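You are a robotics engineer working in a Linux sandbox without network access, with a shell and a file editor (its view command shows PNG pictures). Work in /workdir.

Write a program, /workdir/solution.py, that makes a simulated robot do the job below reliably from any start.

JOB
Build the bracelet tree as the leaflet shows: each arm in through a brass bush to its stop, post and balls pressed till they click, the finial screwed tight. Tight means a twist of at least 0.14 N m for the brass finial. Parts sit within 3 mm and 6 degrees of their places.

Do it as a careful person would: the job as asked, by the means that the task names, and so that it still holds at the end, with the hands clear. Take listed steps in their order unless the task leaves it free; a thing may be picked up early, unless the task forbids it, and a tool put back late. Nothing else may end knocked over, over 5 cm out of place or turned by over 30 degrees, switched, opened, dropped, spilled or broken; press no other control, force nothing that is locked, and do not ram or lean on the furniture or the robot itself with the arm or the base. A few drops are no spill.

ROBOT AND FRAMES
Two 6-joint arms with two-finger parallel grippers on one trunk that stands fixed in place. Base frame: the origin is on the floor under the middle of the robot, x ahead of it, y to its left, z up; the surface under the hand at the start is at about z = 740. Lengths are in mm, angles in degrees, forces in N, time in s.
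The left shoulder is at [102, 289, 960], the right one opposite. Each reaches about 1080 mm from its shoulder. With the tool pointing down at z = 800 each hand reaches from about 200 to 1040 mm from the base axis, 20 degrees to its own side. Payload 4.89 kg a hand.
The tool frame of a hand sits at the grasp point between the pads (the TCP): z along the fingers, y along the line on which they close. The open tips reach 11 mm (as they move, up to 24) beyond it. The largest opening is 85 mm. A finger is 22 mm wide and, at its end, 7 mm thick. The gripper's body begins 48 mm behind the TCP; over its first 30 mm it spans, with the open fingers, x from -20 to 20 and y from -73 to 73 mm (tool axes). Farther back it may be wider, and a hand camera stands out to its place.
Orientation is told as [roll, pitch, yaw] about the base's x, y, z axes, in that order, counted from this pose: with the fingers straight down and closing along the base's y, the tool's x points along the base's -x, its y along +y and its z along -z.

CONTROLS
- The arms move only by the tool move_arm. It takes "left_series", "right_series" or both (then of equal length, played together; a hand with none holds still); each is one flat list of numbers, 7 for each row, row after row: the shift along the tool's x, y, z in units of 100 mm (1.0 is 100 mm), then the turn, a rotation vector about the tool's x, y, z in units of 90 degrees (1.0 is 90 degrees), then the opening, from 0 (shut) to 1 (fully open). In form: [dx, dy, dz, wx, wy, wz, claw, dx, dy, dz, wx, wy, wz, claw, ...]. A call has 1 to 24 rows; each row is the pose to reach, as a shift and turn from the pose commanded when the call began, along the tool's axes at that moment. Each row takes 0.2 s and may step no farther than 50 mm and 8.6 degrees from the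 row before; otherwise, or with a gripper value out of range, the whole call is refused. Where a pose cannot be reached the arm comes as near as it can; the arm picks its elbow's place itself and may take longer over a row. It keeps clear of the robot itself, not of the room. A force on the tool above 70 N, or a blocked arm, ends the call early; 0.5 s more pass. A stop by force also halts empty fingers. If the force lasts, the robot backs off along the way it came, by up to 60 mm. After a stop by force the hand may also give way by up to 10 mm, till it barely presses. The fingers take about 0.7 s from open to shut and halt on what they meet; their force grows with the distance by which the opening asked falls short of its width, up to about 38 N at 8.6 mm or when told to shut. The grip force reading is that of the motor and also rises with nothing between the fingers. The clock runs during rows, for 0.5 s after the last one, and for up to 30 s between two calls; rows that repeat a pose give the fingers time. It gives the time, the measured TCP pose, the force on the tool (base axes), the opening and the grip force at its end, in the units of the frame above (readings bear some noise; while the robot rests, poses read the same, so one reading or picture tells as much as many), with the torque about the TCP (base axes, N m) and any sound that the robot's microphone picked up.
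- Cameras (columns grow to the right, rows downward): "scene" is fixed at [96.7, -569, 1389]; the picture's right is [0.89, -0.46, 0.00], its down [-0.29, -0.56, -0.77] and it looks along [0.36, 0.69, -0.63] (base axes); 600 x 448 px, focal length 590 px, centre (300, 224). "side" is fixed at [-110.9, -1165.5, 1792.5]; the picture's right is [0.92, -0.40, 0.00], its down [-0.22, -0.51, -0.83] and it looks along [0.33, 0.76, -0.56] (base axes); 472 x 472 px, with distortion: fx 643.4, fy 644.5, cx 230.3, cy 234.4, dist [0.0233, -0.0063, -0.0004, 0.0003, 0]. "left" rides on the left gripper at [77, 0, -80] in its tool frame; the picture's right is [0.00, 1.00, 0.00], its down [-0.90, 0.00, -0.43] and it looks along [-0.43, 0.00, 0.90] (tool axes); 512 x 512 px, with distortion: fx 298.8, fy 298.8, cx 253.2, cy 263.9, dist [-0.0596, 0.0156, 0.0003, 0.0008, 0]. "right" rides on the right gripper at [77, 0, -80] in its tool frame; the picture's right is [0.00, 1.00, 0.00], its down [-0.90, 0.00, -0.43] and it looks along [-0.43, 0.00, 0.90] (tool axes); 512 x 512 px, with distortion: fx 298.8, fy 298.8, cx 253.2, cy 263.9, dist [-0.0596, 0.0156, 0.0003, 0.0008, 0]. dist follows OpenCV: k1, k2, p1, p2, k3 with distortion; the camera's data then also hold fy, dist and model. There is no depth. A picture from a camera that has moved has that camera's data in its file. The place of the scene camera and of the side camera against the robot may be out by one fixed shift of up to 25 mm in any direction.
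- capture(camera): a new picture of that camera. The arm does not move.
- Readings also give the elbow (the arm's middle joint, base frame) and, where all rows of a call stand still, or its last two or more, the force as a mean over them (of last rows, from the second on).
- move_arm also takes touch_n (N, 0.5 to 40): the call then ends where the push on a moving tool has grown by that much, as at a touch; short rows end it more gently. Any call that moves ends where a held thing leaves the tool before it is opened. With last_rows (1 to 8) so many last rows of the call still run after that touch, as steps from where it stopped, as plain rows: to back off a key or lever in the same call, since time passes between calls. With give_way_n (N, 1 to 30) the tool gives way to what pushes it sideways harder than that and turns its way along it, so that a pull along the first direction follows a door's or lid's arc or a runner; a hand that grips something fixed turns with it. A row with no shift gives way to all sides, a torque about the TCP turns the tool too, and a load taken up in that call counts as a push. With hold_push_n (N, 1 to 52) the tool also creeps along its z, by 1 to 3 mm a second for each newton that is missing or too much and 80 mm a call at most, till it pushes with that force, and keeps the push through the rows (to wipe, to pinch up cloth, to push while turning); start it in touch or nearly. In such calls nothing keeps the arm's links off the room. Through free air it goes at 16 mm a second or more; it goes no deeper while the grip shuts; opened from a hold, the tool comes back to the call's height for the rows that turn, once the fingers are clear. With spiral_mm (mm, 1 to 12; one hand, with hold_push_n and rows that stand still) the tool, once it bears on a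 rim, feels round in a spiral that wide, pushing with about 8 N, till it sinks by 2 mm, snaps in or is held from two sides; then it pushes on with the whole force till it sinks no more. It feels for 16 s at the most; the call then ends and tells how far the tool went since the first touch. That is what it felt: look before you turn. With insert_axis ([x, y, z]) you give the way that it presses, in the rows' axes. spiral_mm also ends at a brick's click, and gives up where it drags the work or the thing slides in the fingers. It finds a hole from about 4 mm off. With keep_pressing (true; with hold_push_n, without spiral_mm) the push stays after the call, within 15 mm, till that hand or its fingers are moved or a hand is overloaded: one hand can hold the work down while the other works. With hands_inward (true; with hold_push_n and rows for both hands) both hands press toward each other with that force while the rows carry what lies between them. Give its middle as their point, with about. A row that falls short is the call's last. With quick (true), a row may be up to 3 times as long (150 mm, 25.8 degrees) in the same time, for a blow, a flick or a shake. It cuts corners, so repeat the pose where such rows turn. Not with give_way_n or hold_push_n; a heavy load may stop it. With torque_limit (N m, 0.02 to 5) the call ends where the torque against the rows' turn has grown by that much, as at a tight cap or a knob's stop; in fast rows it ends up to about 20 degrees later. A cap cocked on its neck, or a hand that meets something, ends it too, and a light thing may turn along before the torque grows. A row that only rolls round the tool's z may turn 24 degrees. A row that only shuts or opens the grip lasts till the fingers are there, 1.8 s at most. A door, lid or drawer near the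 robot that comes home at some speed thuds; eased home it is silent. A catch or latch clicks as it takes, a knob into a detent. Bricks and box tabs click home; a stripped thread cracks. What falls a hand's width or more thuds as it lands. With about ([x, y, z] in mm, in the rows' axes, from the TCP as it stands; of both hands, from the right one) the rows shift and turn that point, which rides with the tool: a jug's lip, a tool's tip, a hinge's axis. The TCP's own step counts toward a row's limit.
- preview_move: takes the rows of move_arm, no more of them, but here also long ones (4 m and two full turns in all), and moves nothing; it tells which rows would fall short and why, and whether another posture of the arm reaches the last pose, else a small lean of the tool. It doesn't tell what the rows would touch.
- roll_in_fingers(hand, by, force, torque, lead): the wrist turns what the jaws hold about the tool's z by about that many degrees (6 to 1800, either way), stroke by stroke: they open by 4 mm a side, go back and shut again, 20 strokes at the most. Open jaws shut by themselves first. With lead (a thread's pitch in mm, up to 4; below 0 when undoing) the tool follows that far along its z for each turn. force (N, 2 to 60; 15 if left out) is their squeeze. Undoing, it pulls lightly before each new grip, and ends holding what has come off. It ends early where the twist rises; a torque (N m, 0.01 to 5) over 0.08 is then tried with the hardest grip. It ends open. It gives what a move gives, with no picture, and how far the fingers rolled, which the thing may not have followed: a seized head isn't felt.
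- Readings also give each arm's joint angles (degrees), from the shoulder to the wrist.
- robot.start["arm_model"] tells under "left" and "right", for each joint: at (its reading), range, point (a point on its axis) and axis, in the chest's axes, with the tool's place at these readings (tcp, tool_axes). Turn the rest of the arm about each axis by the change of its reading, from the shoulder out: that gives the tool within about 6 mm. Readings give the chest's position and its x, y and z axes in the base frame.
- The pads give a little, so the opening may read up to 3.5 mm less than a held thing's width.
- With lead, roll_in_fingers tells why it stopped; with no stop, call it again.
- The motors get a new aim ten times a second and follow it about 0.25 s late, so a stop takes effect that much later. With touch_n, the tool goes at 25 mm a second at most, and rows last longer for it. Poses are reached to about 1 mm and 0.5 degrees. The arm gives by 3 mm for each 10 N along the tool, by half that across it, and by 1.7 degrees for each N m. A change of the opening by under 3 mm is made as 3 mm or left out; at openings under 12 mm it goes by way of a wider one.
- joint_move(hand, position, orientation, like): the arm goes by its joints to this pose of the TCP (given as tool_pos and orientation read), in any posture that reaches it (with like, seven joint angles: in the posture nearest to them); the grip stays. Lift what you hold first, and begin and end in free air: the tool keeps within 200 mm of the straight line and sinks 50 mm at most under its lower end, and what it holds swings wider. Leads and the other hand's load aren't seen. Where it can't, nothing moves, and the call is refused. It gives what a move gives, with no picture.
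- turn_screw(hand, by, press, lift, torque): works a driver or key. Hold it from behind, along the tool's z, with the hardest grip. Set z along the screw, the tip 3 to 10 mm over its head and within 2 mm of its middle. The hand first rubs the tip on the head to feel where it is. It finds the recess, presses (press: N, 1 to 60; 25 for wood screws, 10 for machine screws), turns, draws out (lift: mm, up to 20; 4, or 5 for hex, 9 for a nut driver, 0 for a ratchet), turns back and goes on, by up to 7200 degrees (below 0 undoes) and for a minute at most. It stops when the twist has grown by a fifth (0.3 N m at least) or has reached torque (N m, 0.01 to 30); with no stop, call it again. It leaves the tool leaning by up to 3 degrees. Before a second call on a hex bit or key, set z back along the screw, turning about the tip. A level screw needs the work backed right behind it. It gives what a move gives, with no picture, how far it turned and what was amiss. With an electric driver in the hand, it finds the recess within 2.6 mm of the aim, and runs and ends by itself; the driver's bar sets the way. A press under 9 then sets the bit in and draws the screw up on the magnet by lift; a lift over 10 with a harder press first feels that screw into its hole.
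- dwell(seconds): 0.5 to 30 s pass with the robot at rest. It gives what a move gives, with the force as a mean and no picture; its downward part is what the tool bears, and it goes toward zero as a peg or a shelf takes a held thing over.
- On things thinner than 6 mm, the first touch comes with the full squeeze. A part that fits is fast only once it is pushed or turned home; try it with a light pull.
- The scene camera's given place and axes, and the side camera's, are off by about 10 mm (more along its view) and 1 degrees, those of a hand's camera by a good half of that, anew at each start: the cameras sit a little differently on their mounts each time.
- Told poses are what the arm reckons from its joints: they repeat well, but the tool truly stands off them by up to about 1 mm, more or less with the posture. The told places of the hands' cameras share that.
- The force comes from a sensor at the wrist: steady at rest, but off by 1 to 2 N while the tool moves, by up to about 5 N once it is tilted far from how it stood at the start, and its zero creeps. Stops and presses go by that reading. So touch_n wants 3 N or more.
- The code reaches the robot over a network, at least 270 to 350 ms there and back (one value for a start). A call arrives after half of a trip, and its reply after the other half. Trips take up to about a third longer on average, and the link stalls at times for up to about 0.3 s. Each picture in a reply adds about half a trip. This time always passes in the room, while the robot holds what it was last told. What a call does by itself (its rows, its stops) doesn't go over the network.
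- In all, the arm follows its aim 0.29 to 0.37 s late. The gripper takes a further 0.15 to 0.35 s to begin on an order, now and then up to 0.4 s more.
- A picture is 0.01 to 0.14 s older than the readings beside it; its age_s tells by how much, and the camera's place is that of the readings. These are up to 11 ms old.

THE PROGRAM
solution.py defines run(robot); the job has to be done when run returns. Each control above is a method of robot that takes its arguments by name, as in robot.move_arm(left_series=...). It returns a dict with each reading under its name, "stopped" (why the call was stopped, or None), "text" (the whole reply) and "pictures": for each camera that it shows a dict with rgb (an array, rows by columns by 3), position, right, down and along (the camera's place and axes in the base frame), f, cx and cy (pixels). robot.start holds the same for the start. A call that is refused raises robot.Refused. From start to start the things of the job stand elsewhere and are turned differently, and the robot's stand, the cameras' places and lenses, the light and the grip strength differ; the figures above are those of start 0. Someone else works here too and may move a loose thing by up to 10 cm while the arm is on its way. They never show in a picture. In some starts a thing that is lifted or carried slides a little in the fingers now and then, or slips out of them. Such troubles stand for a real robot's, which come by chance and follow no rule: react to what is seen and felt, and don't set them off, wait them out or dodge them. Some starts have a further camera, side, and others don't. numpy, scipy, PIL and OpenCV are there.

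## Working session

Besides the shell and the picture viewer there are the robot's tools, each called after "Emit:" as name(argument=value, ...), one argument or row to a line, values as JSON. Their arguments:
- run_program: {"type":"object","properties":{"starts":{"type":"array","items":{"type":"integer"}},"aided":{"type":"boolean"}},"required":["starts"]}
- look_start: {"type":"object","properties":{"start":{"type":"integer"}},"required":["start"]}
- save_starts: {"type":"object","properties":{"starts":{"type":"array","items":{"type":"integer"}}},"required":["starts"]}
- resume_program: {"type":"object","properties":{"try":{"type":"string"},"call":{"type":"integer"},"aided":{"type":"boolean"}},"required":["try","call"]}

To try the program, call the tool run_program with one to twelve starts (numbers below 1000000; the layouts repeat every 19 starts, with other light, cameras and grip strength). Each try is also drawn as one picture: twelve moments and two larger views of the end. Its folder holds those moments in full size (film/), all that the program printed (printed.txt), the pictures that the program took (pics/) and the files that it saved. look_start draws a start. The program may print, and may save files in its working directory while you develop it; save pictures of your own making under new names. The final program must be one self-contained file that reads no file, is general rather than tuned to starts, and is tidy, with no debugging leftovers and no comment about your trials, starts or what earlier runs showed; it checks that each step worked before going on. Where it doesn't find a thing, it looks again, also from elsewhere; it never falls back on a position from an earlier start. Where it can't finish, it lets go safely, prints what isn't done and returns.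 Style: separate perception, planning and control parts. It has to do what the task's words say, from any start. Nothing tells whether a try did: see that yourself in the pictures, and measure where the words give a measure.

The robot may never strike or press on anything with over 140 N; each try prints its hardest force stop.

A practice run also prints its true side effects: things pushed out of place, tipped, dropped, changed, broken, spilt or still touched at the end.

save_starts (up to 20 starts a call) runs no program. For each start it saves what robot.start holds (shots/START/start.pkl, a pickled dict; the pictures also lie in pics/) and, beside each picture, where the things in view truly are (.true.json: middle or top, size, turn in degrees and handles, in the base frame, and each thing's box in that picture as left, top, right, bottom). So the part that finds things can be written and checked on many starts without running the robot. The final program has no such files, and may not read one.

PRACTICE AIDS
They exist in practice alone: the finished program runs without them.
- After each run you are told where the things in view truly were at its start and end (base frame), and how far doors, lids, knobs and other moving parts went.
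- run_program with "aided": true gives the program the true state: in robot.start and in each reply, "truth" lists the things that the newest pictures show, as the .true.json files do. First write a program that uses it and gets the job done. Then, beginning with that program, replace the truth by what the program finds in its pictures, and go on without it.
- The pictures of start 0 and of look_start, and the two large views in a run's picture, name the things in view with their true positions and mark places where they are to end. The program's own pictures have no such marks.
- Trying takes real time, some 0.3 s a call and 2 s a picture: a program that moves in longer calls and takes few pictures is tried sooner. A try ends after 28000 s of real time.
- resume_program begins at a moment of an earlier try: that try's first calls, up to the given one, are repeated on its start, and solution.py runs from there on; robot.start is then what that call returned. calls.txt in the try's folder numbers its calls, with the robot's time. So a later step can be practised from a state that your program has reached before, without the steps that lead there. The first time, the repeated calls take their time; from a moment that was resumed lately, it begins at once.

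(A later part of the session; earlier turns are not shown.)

View /workdir/v/sc0.png

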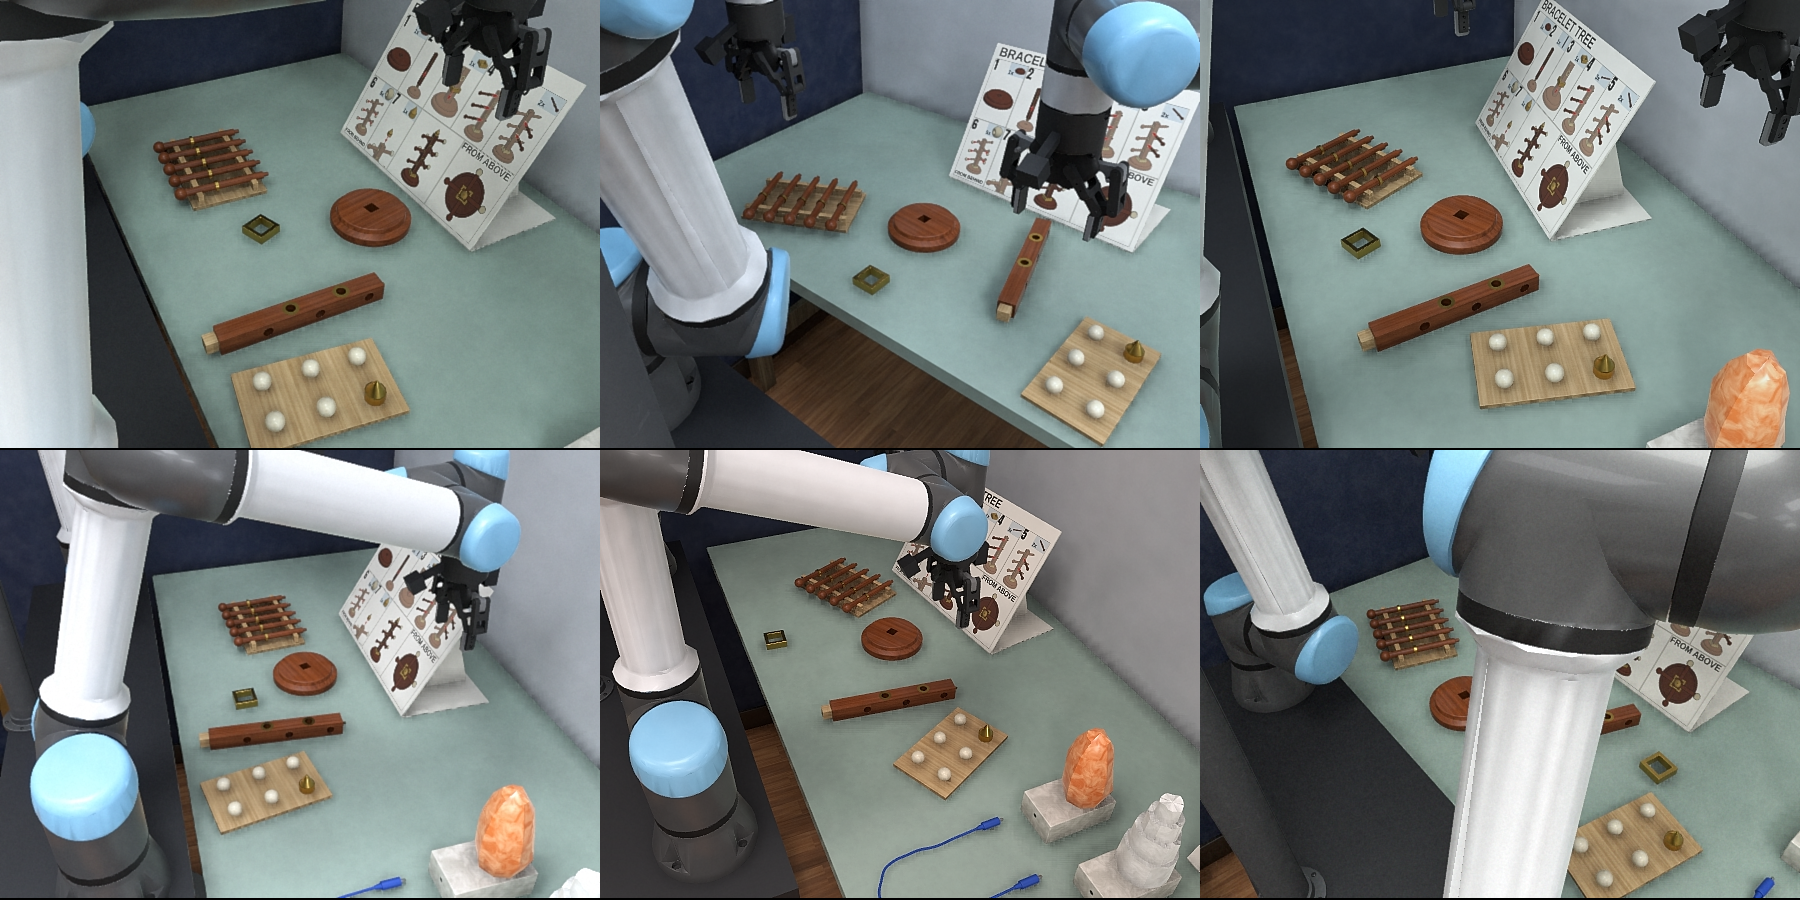

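View /workdir/v/sc6.png

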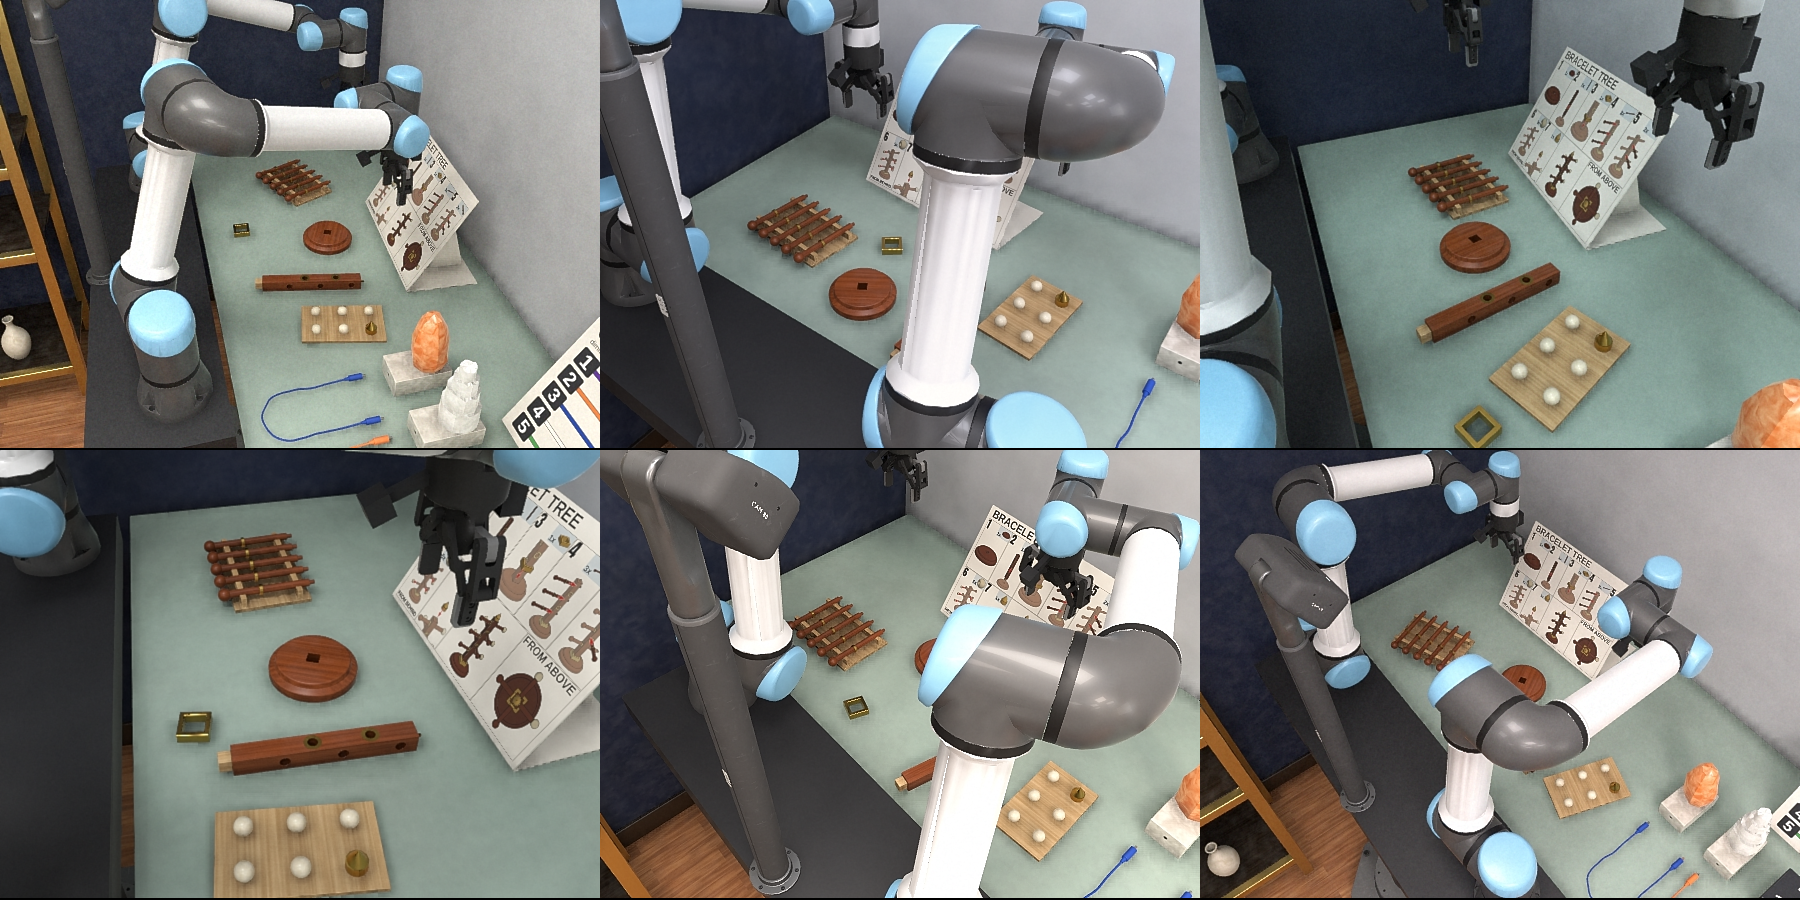

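View /workdir/v/sc12.png

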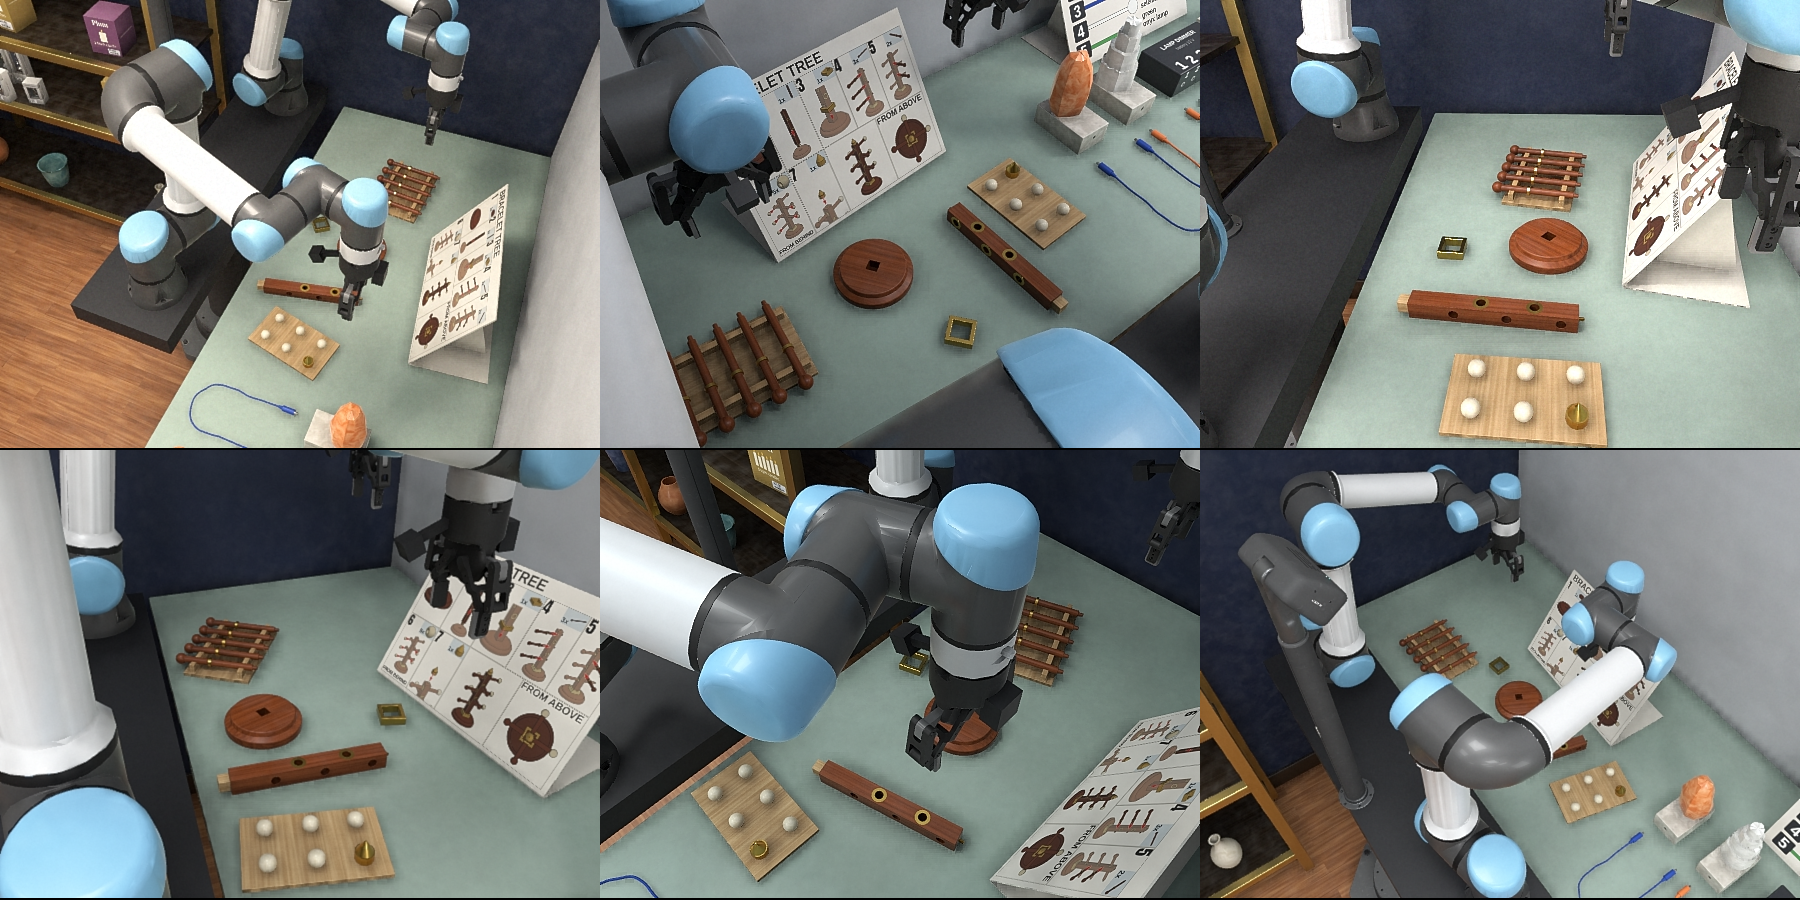

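```bash
cd /workdir && cat > truth.py <<'E'
import json,glob,sys
def truth(s):
    T={}
    for f in glob.glob(f'shots/{s}/pics/*.true.json'):
        for t in json.load(open(f))['things']:
            T[(t['name'],tuple(t['centre']))]=t
    return sorted(T.values(),key=lambda t:t['name'])
if __name__=='__main__':
  for s in range(19):
    print('--',s)
    seen={}
    for t in truth(s):
        seen.setdefault(t['name'],[]).append(t)
    for n,l in seen.items():
        t=l[0]
        print('  ',n,len(l),[int(x) for x in t['centre']],[int(x) for x in t['size']],t['yaw'],t['tilt'],t['foot_top_z'], {k:v for k,v in t.items() if k not in('name','centre','size','yaw','tilt','foot_top_z','box')} or '')
E
python3 truth.py
```

```text
-- 0
   arm rest board 1 [381, 377, 752] [220, 140, 25] -94.0 0 [740.0, 765.0] 
   brass finial 1 [377, -201, 765] [28, 27, 34] -99.0 0 [748.0, 782.0] 
   cross arm 5 [381, 460, 765] [23, 23, 177] -94.0 90 [752.0, 778.0] 
   end ball 5 [259, -121, 758] [24, 23, 21] -99.0 0 [748.0, 769.0] 
   leaflet 1 [767, 174, 873] [420, 193, 265] -90.0 0 [740.0, 1005.0] 
   square collar 1 [387, 165, 748] [46, 46, 16] -68.0 0 [740.0, 756.0] 
   tree post 1 [355, -37, 755] [30, 30, 282] -93.0 90 [740.0, 770.0] 
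   weighted tree foot 1 [568, 107, 755] [140, 140, 30] 10.0 0 [740.0, 770.0] 
-- 1
   arm rest board 1 [553, 641, 752] [220, 140, 25] -64.0 0 [740.0, 765.0] 
   brass finial 1 [566, -34, 765] [28, 27, 34] -92.0 0 [748.0, 782.0] 
   cross arm 5 [511, 714, 765] [23, 23, 177] -64.0 90 [752.0, 778.0] 
   end ball 5 [438, 31, 758] [24, 23, 21] -92.0 0 [748.0, 769.0] 
   knob board 1 [502, -1, 747] [120, 200, 14] -92.0 0 [740.0, 754.0] 
   square collar 1 [457, 380, 748] [46, 46, 16] 179.0 0 [740.0, 756.0] 
   tree post 1 [650, 189, 755] [30, 30, 282] -76.0 90 [740.0, 770.0] 
   weighted tree foot 1 [636, 400, 755] [140, 140, 30] 84.0 0 [740.0, 770.0] 
-- 2
   brass finial 1 [538, -345, 765] [28, 27, 34] -107.0 0 [748.0, 782.0] 
   cross arm 5 [325, 337, 765] [23, 23, 177] -64.0 90 [752.0, 778.0] 
   end ball 5 [431, -250, 758] [24, 23, 21] -107.0 0 [748.0, 769.0] 
   leaflet 1 [722, 122, 873] [420, 193, 265] -96.0 0 [740.0, 1005.0] 
   salt lamp 1 [574, -511, 835] [83, 130, 190] -90.0 0 [740.0, 930.0] 
   square collar 1 [318, 41, 748] [46, 46, 16] 22.0 0 [740.0, 756.0] 
   tree post 1 [403, -163, 755] [30, 30, 282] -87.0 90 [740.0, 770.0] 
   weighted tree foot 1 [486, 17, 755] [140, 140, 30] 121.0 0 [740.0, 770.0] 
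-- 3
   arm rest board 1 [424, 292, 752] [220, 140, 25] -87.0 0 [740.0, 765.0] 
   brass finial 1 [376, -267, 765] [28, 27, 34] -81.0 0 [748.0, 782.0] 
   cross arm 5 [413, 374, 765] [23, 23, 177] -87.0 90 [752.0, 778.0] 
   end ball 5 [239, -227, 758] [24, 23, 21] -81.0 0 [748.0, 769.0] 
   leaflet 1 [710, 83, 873] [420, 193, 265] -91.0 0 [740.0, 1005.0] 
   square collar 1 [322, 11, 748] [46, 46, 16] 90.0 0 [740.0, 756.0] 
   tree post 1 [355, -113, 755] [30, 30, 282] -95.0 90 [740.0, 770.0] 
   weighted tree foot 1 [464, 60, 755] [140, 140, 30] 105.0 0 [740.0, 770.0] 
-- 4
   brass finial 1 [584, -356, 765] [28, 27, 34] -64.0 0 [748.0, 782.0] 
   cross arm 5 [477, 316, 765] [23, 23, 177] -64.0 90 [752.0, 778.0] 
   end ball 5 [441, -360, 758] [24, 23, 21] -64.0 0 [748.0, 769.0] 
   knob board 1 [512, -358, 747] [120, 200, 14] -64.0 0 [740.0, 754.0] 
   leaflet 1 [789, 91, 873] [420, 193, 265] -81.0 0 [740.0, 1005.0] 
   square collar 1 [295, 95, 748] [46, 46, 16] -96.0 0 [740.0, 756.0] 
   tree post 1 [457, -198, 755] [30, 30, 282] -97.0 90 [740.0, 770.0] 
   weighted tree foot 1 [541, -3, 755] [140, 140, 30] -60.0 0 [740.0, 770.0] 
-- 5
   arm rest board 1 [387, 456, 752] [220, 140, 25] -109.0 0 [740.0, 765.0] 
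   brass finial 1 [399, -255, 765] [28, 27, 34] -102.0 0 [748.0, 782.0] 
   cross arm 5 [408, 537, 765] [23, 23, 177] -109.0 90 [752.0, 778.0] 
   end ball 5 [284, -170, 758] [24, 23, 21] -102.0 0 [748.0, 769.0] 
   leaflet 1 [725, 71, 873] [420, 193, 265] -93.0 0 [740.0, 1005.0] 
   square collar 1 [502, -150, 748] [46, 46, 16] -98.0 0 [740.0, 756.0] 
   tree post 1 [445, 2, 755] [30, 30, 282] -111.0 90 [740.0, 770.0] 
   weighted tree foot 1 [337, 194, 755] [140, 140, 30] 85.0 0 [740.0, 770.0] 
-- 6
   arm rest board 1 [502, 384, 752] [220, 140, 25] -68.0 0 [740.0, 765.0] 
   brass finial 1 [523, -310, 765] [28, 27, 34] -104.0 0 [748.0, 782.0] 
   cross arm 5 [465, 459, 765] [23, 23, 177] -68.0 90 [752.0, 778.0] 
   end ball 5 [410, -221, 758] [24, 23, 21] -104.0 0 [748.0, 769.0] 
   leaflet 1 [771, 7, 873] [420, 193, 265] -94.0 0 [740.0, 1005.0] 
   square collar 1 [291, 168, 748] [46, 46, 16] 176.0 0 [740.0, 756.0] 
   tree post 1 [424, -111, 755] [30, 30, 282] -102.0 90 [740.0, 770.0] 
   weighted tree foot 1 [523, 68, 755] [140, 140, 30] -115.0 0 [740.0, 770.0] 
-- 7
   brass finial 1 [544, -270, 765] [28, 27, 34] -96.0 0 [748.0, 782.0] 
   cross arm 5 [417, 401, 765] [23, 23, 177] -97.0 90 [752.0, 778.0] 
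   end ball 5 [421, -198, 758] [24, 23, 21] -96.0 0 [748.0, 769.0] 
   knob board 1 [483, -234, 747] [120, 200, 14] -96.0 0 [740.0, 754.0] 
   leaflet 1 [738, 118, 873] [420, 193, 265] -97.0 0 [740.0, 1005.0] 
   square collar 1 [488, 117, 748] [46, 46, 16] 39.0 0 [740.0, 756.0] 
   tree post 1 [363, -99, 755] [30, 30, 282] -94.0 90 [740.0, 770.0] 
   weighted tree foot 1 [328, 72, 755] [140, 140, 30] -57.0 0 [740.0, 770.0] 
-- 8
   arm rest board 1 [508, 218, 752] [220, 140, 25] -84.0 0 [740.0, 765.0] 
   brass finial 1 [545, -317, 765] [28, 27, 34] -68.0 0 [748.0, 782.0] 
   cross arm 5 [493, 301, 765] [23, 23, 177] -84.0 90 [752.0, 778.0] 
   end ball 5 [402, -310, 758] [24, 23, 21] -68.0 0 [748.0, 769.0] 
   leaflet 1 [762, 101, 873] [420, 193, 265] -94.0 0 [740.0, 1005.0] 
   square collar 1 [313, -364, 748] [46, 46, 16] 110.0 0 [740.0, 756.0] 
   tree post 1 [426, -164, 755] [30, 30, 282] -82.0 90 [740.0, 770.0] 
   weighted tree foot 1 [454, -10, 755] [140, 140, 30] 11.0 0 [740.0, 770.0] 
-- 9
   arm rest board 1 [423, 366, 752] [220, 140, 25] -87.0 0 [740.0, 765.0] 
   brass finial 1 [433, -270, 765] [28, 27, 34] -97.0 0 [748.0, 782.0] 
   cross arm 5 [412, 449, 765] [23, 23, 177] -87.0 90 [752.0, 778.0] 
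   end ball 5 [312, -195, 758] [24, 23, 21] -97.0 0 [748.0, 769.0] 
   knob board 1 [372, -233, 747] [120, 200, 14] -97.0 0 [740.0, 754.0] 
   square collar 1 [267, -11, 748] [46, 46, 16] 79.0 0 [740.0, 756.0] 
   tree post 1 [434, -93, 755] [30, 30, 282] -92.0 90 [740.0, 770.0] 
   weighted tree foot 1 [459, 75, 755] [140, 140, 30] 156.0 0 [740.0, 770.0] 
-- 10
   arm rest board 1 [393, 454, 752] [220, 140, 25] -88.0 0 [740.0, 765.0] 
   brass finial 1 [468, -240, 765] [28, 27, 34] -86.0 0 [748.0, 782.0] 
   cross arm 5 [384, 537, 765] [23, 23, 177] -88.0 90 [752.0, 778.0] 
   end ball 5 [334, -188, 758] [24, 23, 21] -86.0 0 [748.0, 769.0] 
   leaflet 1 [738, 135, 873] [420, 193, 265] -92.0 0 [740.0, 1005.0] 
   square collar 1 [275, 232, 748] [46, 46, 16] -109.0 0 [740.0, 756.0] 
   tree post 1 [345, -16, 755] [30, 30, 282] -101.0 90 [740.0, 770.0] 
   weighted tree foot 1 [528, 210, 755] [140, 140, 30] 10.0 0 [740.0, 770.0] 
-- 11
   arm rest board 1 [365, 346, 752] [220, 140, 25] -69.0 0 [740.0, 765.0] 
   brass finial 1 [461, -361, 765] [28, 27, 34] -109.0 0 [748.0, 782.0] 
   cross arm 5 [328, 421, 765] [23, 23, 177] -69.0 90 [752.0, 778.0] 
   end ball 5 [357, -263, 758] [24, 23, 21] -109.0 0 [748.0, 769.0] 
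   leaflet 1 [737, 147, 873] [420, 193, 265] -86.0 0 [740.0, 1005.0] 
   square collar 1 [295, -48, 748] [46, 46, 16] -66.0 0 [740.0, 756.0] 
   tree post 1 [443, -165, 755] [30, 30, 282] -84.0 90 [740.0, 770.0] 
   weighted tree foot 1 [481, 47, 755] [140, 140, 30] -150.0 0 [740.0, 770.0] 
-- 12
   arm rest board 1 [548, 212, 752] [220, 140, 25] -95.0 0 [740.0, 765.0] 
   brass finial 1 [491, -453, 765] [28, 27, 34] -103.0 0 [748.0, 782.0] 
   cross arm 5 [549, 296, 765] [23, 23, 177] -95.0 90 [752.0, 778.0] 
   end ball 5 [378, -365, 758] [24, 23, 21] -103.0 0 [748.0, 769.0] 
   salt lamp 1 [624, -611, 835] [83, 130, 190] -90.0 0 [740.0, 930.0] 
   square collar 1 [357, -17, 748] [46, 46, 16] 36.0 0 [740.0, 756.0] 
   tree post 1 [418, -257, 755] [30, 30, 282] -77.0 90 [740.0, 770.0] 
   weighted tree foot 1 [497, -56, 755] [140, 140, 30] 21.0 0 [740.0, 770.0] 
-- 13
   brass finial 1 [546, -320, 765] [28, 27, 34] -86.0 0 [748.0, 782.0] 
   cross arm 5 [492, 400, 765] [23, 23, 177] -95.0 90 [752.0, 778.0] 
   end ball 5 [412, -268, 758] [24, 23, 21] -86.0 0 [748.0, 769.0] 
   knob board 1 [479, -294, 747] [120, 200, 14] -86.0 0 [740.0, 754.0] 
   salt lamp 1 [574, -511, 835] [83, 130, 190] -90.0 0 [740.0, 930.0] 
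   square collar 1 [334, -10, 748] [46, 46, 16] 130.0 0 [740.0, 756.0] 
   tree post 1 [405, -166, 755] [30, 30, 282] -87.0 90 [740.0, 770.0] 
   weighted tree foot 1 [513, 38, 755] [140, 140, 30] -143.0 0 [740.0, 770.0] 
-- 14
   arm rest board 1 [481, 284, 752] [220, 140, 25] -100.0 0 [740.0, 765.0] 
   brass finial 1 [514, -299, 765] [28, 27, 34] -92.0 0 [748.0, 782.0] 
   cross arm 5 [489, 367, 765] [23, 23, 177] -100.0 90 [752.0, 778.0] 
   end ball 5 [386, -235, 758] [24, 23, 21] -92.0 0 [748.0, 769.0] 
   leaflet 1 [738, 136, 873] [420, 193, 265] -101.0 0 [740.0, 1005.0] 
   square collar 1 [316, 32, 748] [46, 46, 16] -3.0 0 [740.0, 756.0] 
   tree post 1 [395, -126, 755] [30, 30, 282] -95.0 90 [740.0, 770.0] 
   weighted tree foot 1 [485, 44, 755] [140, 140, 30] 141.0 0 [740.0, 770.0] 
-- 15
   brass finial 1 [369, -301, 765] [28, 27, 34] -102.0 0 [748.0, 782.0] 
   cross arm 5 [365, 370, 765] [23, 23, 177] -122.0 90 [752.0, 778.0] 
   end ball 5 [254, -216, 758] [24, 23, 21] -102.0 0 [748.0, 769.0] 
   knob board 1 [311, -259, 747] [120, 200, 14] -102.0 0 [740.0, 754.0] 
   leaflet 1 [730, -58, 873] [420, 193, 265] -79.0 0 [740.0, 1005.0] 
   square collar 1 [549, -23, 748] [46, 46, 16] -106.0 0 [740.0, 756.0] 
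   tree post 1 [350, -118, 755] [30, 30, 282] -94.0 90 [740.0, 770.0] 
   weighted tree foot 1 [320, 30, 755] [140, 140, 30] 18.0 0 [740.0, 770.0] 
-- 16
   arm rest board 1 [398, 395, 752] [220, 140, 25] -70.0 0 [740.0, 765.0] 
   brass finial 1 [363, -277, 765] [28, 27, 34] -92.0 0 [748.0, 782.0] 
   cross arm 5 [364, 471, 765] [23, 23, 177] -70.0 90 [752.0, 778.0] 
   end ball 5 [235, -212, 758] [24, 23, 21] -92.0 0 [748.0, 769.0] 
   leaflet 1 [753, 149, 873] [420, 193, 265] -92.0 0 [740.0, 1005.0] 
   square collar 1 [270, 170, 748] [46, 46, 16] -70.0 0 [740.0, 756.0] 
   tree post 1 [449, -82, 755] [30, 30, 282] -74.0 90 [740.0, 770.0] 
   weighted tree foot 1 [430, 131, 755] [140, 140, 30] 12.0 0 [740.0, 770.0] 
-- 17
   arm rest board 1 [356, 325, 752] [220, 140, 25] -88.0 0 [740.0, 765.0] 
   brass finial 1 [492, -364, 765] [28, 27, 34] -104.0 0 [748.0, 782.0] 
   cross arm 5 [347, 409, 765] [23, 23, 177] -88.0 90 [752.0, 778.0] 
   end ball 5 [381, -274, 758] [24, 23, 21] -104.0 0 [748.0, 769.0] 
   leaflet 1 [674, -36, 873] [420, 193, 265] -93.0 0 [740.0, 1005.0] 
   square collar 1 [474, 171, 748] [46, 46, 16] 96.0 0 [740.0, 756.0] 
   tree post 1 [383, -159, 755] [30, 30, 282] -104.0 90 [740.0, 770.0] 
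   weighted tree foot 1 [445, 28, 755] [140, 140, 30] 152.0 0 [740.0, 770.0] 
-- 18
   brass finial 1 [386, -253, 765] [28, 27, 34] -79.0 0 [748.0, 782.0] 
   cross arm 5 [404, 420, 765] [23, 23, 177] -98.0 90 [752.0, 778.0] 
   end ball 5 [247, -219, 758] [24, 23, 21] -79.0 0 [748.0, 769.0] 
   leaflet 1 [735, -30, 873] [420, 193, 265] -93.0 0 [740.0, 1005.0] 
   salt lamp 1 [574, -511, 835] [83, 130, 190] -90.0 0 [740.0, 930.0] 
   square collar 1 [364, 162, 748] [46, 46, 16] -48.0 0 [740.0, 756.0] 
   tree post 1 [396, -118, 755] [30, 30, 282] -92.0 90 [740.0, 770.0] 
   weighted tree foot 1 [339, 12, 755] [140, 140, 30] -90.0 0 [740.0, 770.0] 
```

```bash
cd /workdir && mkdir -p dev && cat > dev/base.py <<'E'
import math, time, pickle, os
import numpy as np
import cv2
from scipy.spatial.transform import Rotation as Rot

R0 = np.diag([-1.0, 1.0, -1.0])
def rpy(r,p,y): return Rot.from_euler('xyz',[r,p,y],degrees=True).as_matrix()@R0
def to_rpy(R): return Rot.from_matrix(R@R0).as_euler('xyz',degrees=True)
class Bot:
    def __init__(s,robot):
        s.r=robot; s.last=robot.start; s.grip={h:min(1,robot.start[h+'_opening']/85) for h in('left','right')}
    def pose(s,h): return np.array(s.last[h+'_tool_pos'],float), rpy(*s.last[h+'_orientation'])
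    def take(s,rep):
        s.last={**s.last,**rep}; return rep
    def go(s,h,p,R=None,grip=None,step=40,ang=8,**kw):
        p=np.array(p,float)
        while True:
            p0,Ra=s.pose(h)
            if R is None: R=Ra
            if grip is not None: s.grip[h]=grip
            d=Ra.T@(p-p0); w=Rot.from_matrix(Ra.T@R).as_rotvec(degrees=True)
            n=max(1,int(math.ceil(max(np.linalg.norm(d)/step,np.linalg.norm(w)/ang))))
            rows=[]
            for i in range(1,min(n,24)+1):
                rows+=list(d*i/n/100)+list(w*i/n/90)+[s.grip[h]]
            rep=s.take(s.r.move_arm(**{h+'_series':[float(x) for x in rows]},**kw))
            if n<=24 or rep['stopped']: return rep
    def cap(s,c):
        rep=s.take(s.r.capture(camera=c)); return rep['pictures'][c]
E
cat > dev/e1.py <<'E'
def run(robot):
    b=Bot(robot)
    print(os.getcwd(), os.listdir('.'), os.path.exists('/workdir/dev'))
    print([k for k in dir(robot) if not k.startswith('_')])
    t=time.time()
    r=b.go('left',[480,400,1100],rpy(0,0,0)); print(time.time()-t, r['text'], list(r['pictures']), r.keys())
    r=b.go('right',[450,-100,1100],rpy(0,0,0)); print(time.time()-t)
    r=b.go('right',[500,174,1000],rpy(0,-40,0)); print(r['text'])
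    b.cap('right')
    for y in (60,174,290):
        for z in (1010,900):
            b.go('right',[610 if z>950 else 570,y,z],rpy(0,-35,0)); b.cap('right')
    b.go('right',[450,-100,1100],rpy(0,0,0))
    b.go('right',[355,-37,900],rpy(0,25,0)); b.cap('right')
    b.go('right',[355,-37,850],rpy(0,25,90)); b.cap('right')
    b.go('right',[350,-170,850],rpy(0,25,0)); b.cap('right')
    b.go('left',[450,377,850],rpy(0,25,0)); b.cap('left')
    print(time.time()-t)
E
cat dev/base.py dev/e1.py > solution.py
```

```text
(no output)
```

Emit:
run_program(
  starts=[0],
  aided=true,
)

```text
start 0: the program ran to its end; ended at 36 s after 25 calls; force stops 0; side effects: none; picture: runs/002_start0/film.png
truly, at the start (base frame, mm): weighted tree foot middle [568.0, 107.0, 755.0], turned 10.0 degrees; square collar middle [387.0, 165.0, 748.0], turned -68.0 degrees; cross arm middle [381.0, 460.0, 765.0], turned -94.0 degrees; cross arm middle [378.0, 418.0, 765.0], turned -94.0 degrees; cross arm middle [375.0, 377.0, 765.0], turned -94.0 degrees; cross arm middle [372.0, 336.0, 765.0], turned -94.0 degrees; cross arm middle [369.0, 293.0, 765.0], turned -94.0 degrees; tree post middle [355.0, -37.0, 755.0], turned -93.0 degrees; end ball middle [259.0, -121.0, 758.0], turned -99.0 degrees; end ball middle [249.0, -180.0, 758.0], turned -99.0 degrees; end ball middle [323.0, -131.0, 758.0], turned -99.0 degrees; end ball middle [313.0, -191.0, 758.0], turned -99.0 degrees; end ball middle [387.0, -142.0, 758.0], turned -99.0 degrees; brass finial middle [377.0, -201.0, 765.0], turned -99.0 degrees; arm rest board middle [381.0, 377.0, 752.0], turned -94.0 degrees; leaflet middle [767.0, 174.0, 873.0], turned -90.0 degrees
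truly, at the end (base frame, mm): weighted tree foot middle [568.0, 107.0, 755.0], turned 10.0 degrees; square collar middle [387.0, 165.0, 748.0], turned -68.0 degrees; cross arm middle [381.0, 460.0, 765.0], turned -94.0 degrees; cross arm middle [378.0, 418.0, 765.0], turned -94.0 degrees; cross arm middle [375.0, 377.0, 765.0], turned -94.0 degrees; cross arm middle [372.0, 336.0, 765.0], turned -94.0 degrees; cross arm middle [369.0, 293.0, 765.0], turned -94.0 degrees; tree post middle [355.0, -37.0, 755.0], turned -93.0 degrees; end ball middle [259.0, -121.0, 758.0], turned -99.0 degrees; end ball middle [249.0, -180.0, 758.0], turned -99.0 degrees; end ball middle [323.0, -131.0, 758.0], turned -99.0 degrees; end ball middle [313.0, -191.0, 758.0], turned -99.0 degrees; end ball middle [387.0, -142.0, 758.0], turned -99.0 degrees; brass finial middle [377.0, -201.0, 765.0], turned -99.0 degrees; knob board middle [318.0, -161.0, 747.0], turned -99.0 degrees; arm rest board middle [381.0, 377.0, 752.0], turned -94.0 degrees
/workdir/runs/002_start0 ['.link', 'solution.py', 'printed.txt', 'pics'] True
['Refused', 'start']
1.1739215850830078 time: 1.7
left_tool_pos: [479.9, 399.8, 1099.8]
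left_orientation: [0.1, -0.2, 0.0]
left_ft_force: [0.9, -0.5, 0.4]
left_wrist_torque: [0.06, 0.13, -0.01]
left_opening: 85.2
left_finger_force: 0.1
left_joint angles: [-15.8, -12.6, 0.0, 107.5, 95.1, 90.1, -15.8]
left_elbow: [-28.0, 388.1, 1375.1]
right_tool_pos: [553.3, -92.2, 1079.1]
right_orientation: [0.0, 0.0, -0.1]
right_ft_force: [-0.2, 0.0, 0.4]
right_wrist_torque: [0.0, -0.03, 0.01]
right_opening: 85.2
right_finger_force: 0.0
right_joint angles: [20.5, 12.0, 0.0, 86.0, 98.0, 90.0, 20.6]
right_elbow: [141.1, -382.0, 1375.9]
left joints allow a turn about the tool's z of: [160.0, -190.0]
chest position: [-0.2, 0.0, 960.1]
chest axes: [[1.0, 0.0001, 0.0001], [-0.0001, 1.0, 0.0], [-0.0001, 0.0, 1.0]] [] dict_keys(['stopped', 'text', 'time', 'left_tool_pos', 'left_orientation', 'left_ft_force', 'left_wrist_torque', 'left_opening', 'left_finger_force', 'left_joint angles', 'left_elbow', 'right_tool_pos', 'right_orientation', 'right_ft_force', 'right_wrist_torque', 'right_opening', 'right_finger_force', 'right_joint angles', 'right_elbow', "left joints allow a turn about the tool's z of", 'chest position', 'chest axes', 'truth', 'pictures'])
2.325183153152466
time: 6.1
left_tool_pos: [480.4, 400.2, 1099.7]
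left_orientation: [0.1, 0.0, 0.0]
left_ft_force: [0.9, 0.3, -0.1]
left_wrist_torque: [-0.03, 0.12, -0.01]
left_opening: 85.2
left_finger_force: 0.0
left_joint angles: [-15.8, -12.5, 0.0, 107.3, 94.9, 90.1, -15.8]
left_elbow: [-26.0, 388.2, 1374.8]
right_tool_pos: [499.2, 174.6, 1000.0]
right_orientation: [-0.1, -39.9, 0.2]
right_ft_force: [-0.4, 0.2, -0.6]
right_wrist_torque: [-0.03, 0.0, -0.02]
right_opening: 85.2
right_finger_force: 0.1
right_joint angles: [52.7, 29.9, 0.0, 88.7, 145.5, 120.7, 45.1]
right_elbow: [183.0, -246.9, 1327.7]
right joints allow a turn about the tool's z of: [130.0, -220.0]
chest position: [-0.1, 0.1, 960.1]
chest axes: [[1.0, 0.0001, 0.0], [-0.0001, 1.0, -0.0001], [0.0, 0.0001, 1.0]]
31.298444509506226
```

```bash
cd /workdir && ls -R runs/002_start0 | head -80; cat runs/002_start0/calls.txt; cat > mont.py <<'E'
import sys
from PIL import Image, ImageDraw
out=sys.argv[1]; cols=int(sys.argv[2]); rot=int(sys.argv[3]); fs=sys.argv[4:]
ims=[Image.open(f).convert('RGB').rotate(rot) for f in fs]
w=max(i.width for i in ims);h=max(i.height for i in ims)
W=Image.new('RGB',(w*cols,h*((len(ims)+cols-1)//cols)))
for i,im in enumerate(ims):
    ImageDraw.Draw(im).text((3,3),fs[i].split('/')[-1],fill=(255,255,0))
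    W.paste(im,((i%cols)*w,(i//cols)*h))
W.save(out)
E
```

```text
runs/002_start0:
calls.txt
film
film.png
pics
printed.txt
solution.py

runs/002_start0/film:
00_0s.png
01_6s.png
02_6s.png
03_13s.png
04_18s.png
05_18s.png
06_23s.png
07_23s.png
08_29s.png
09_36s.png
10_36s.png
11_36s.png

runs/002_start0/pics:
000_left.json
000_left.png
000_right.json
000_right.png
000_scene.json
000_scene.png
000_side.json
000_side.png
005_right.json
005_right.png
007_right.json
007_right.png
009_right.json
009_right.png
012_right.json
012_right.png
014_right.json
014_right.png
016_right.json
016_right.png
019_right.json
019_right.png
023_right.json
023_right.png
026_right.json
026_right.png
028_right.json
028_right.png
031_left.json
031_left.png
1 1.7 s move_arm
2 3.4 s move_arm
3 6.1 s move_arm
4 6.4 s capture
5 8.4 s move_arm
6 8.7 s capture
7 10.5 s move_arm
8 10.8 s capture
9 12.9 s move_arm
10 13.2 s capture
11 15.0 s move_arm
12 15.3 s capture
13 17.7 s move_arm
14 18.0 s capture
15 19.3 s move_arm
16 19.7 s capture
17 23.0 s move_arm
18 25.2 s move_arm
19 25.5 s capture
20 29.1 s move_arm
21 29.4 s capture
22 33.0 s move_arm
23 33.3 s capture
24 35.8 s move_arm
25 36.2 s capture
```

```bash
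cd /workdir && P=runs/002_start0/pics; python3 mont.py v/a.png 3 180 $P/007_right.png $P/012_right.png $P/016_right.png $P/009_right.png $P/014_right.png $P/019_right.png; python3 mont.py v/b.png 2 180 $P/023_right.png $P/026_right.png $P/028_right.png $P/031_left.png
```

```text
(no output)
```

View /workdir/v/a.png

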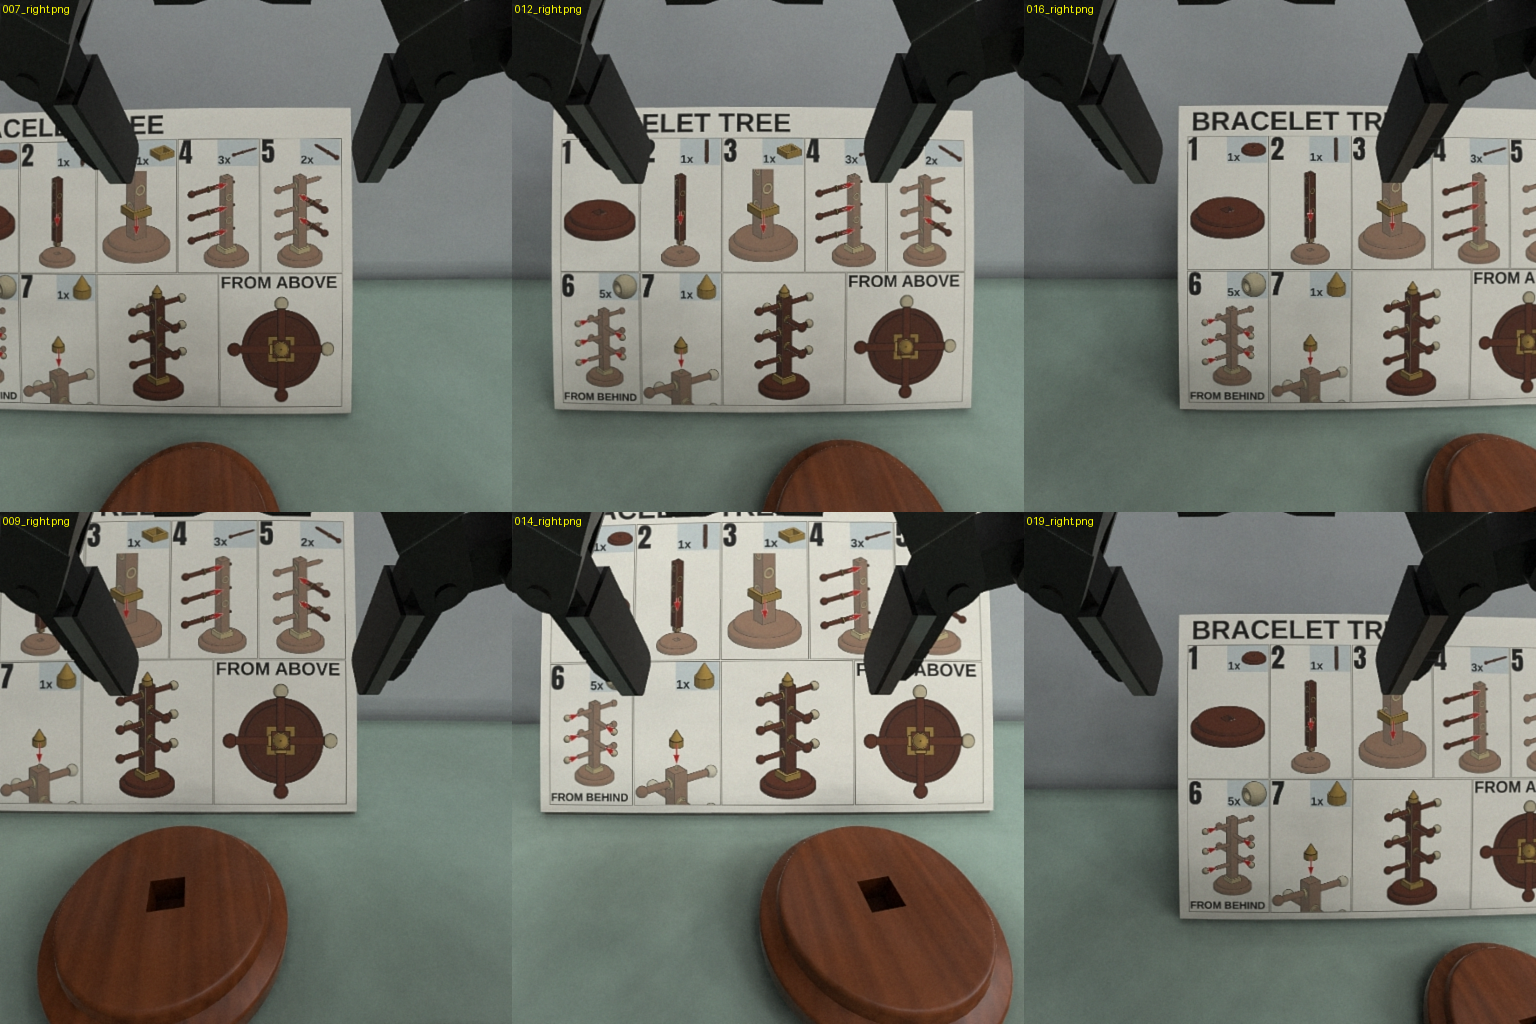

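View /workdir/v/b.png

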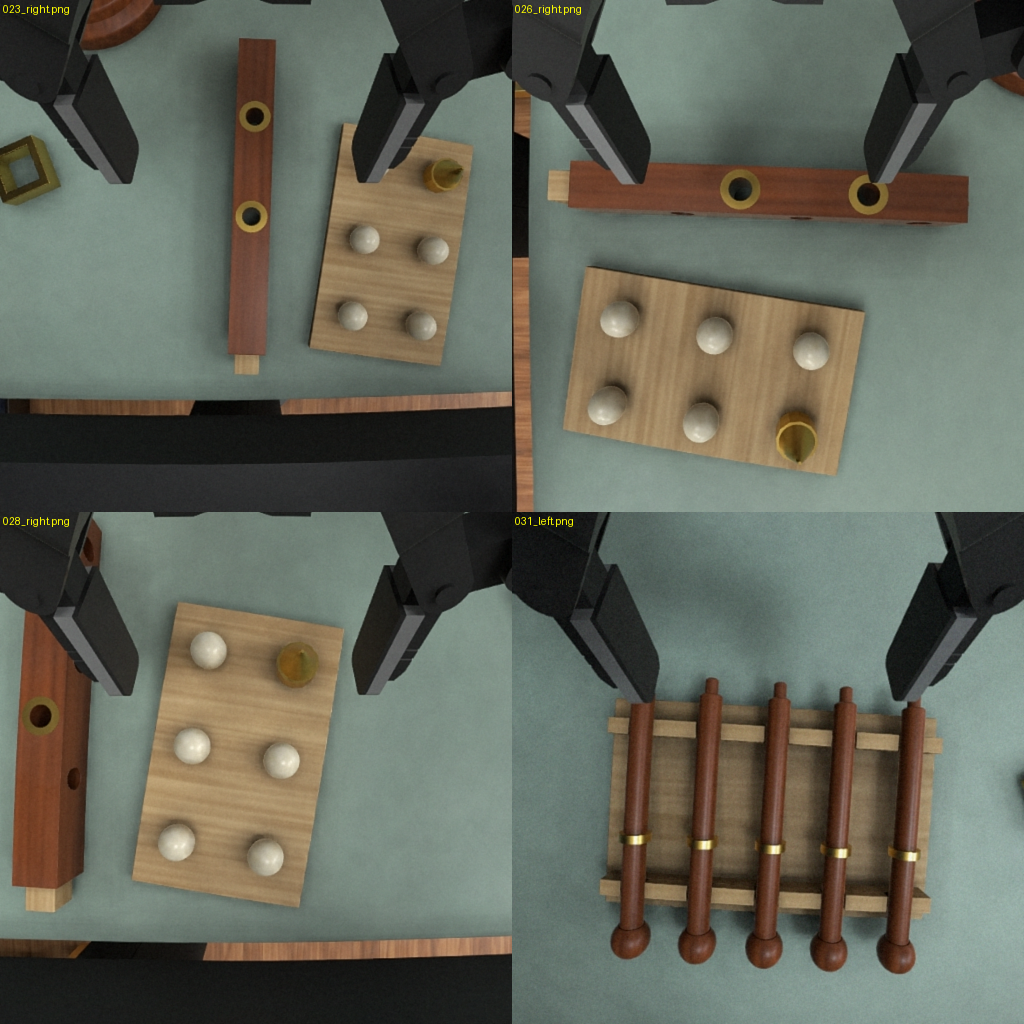

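View /workdir/runs/002_start0/film.png

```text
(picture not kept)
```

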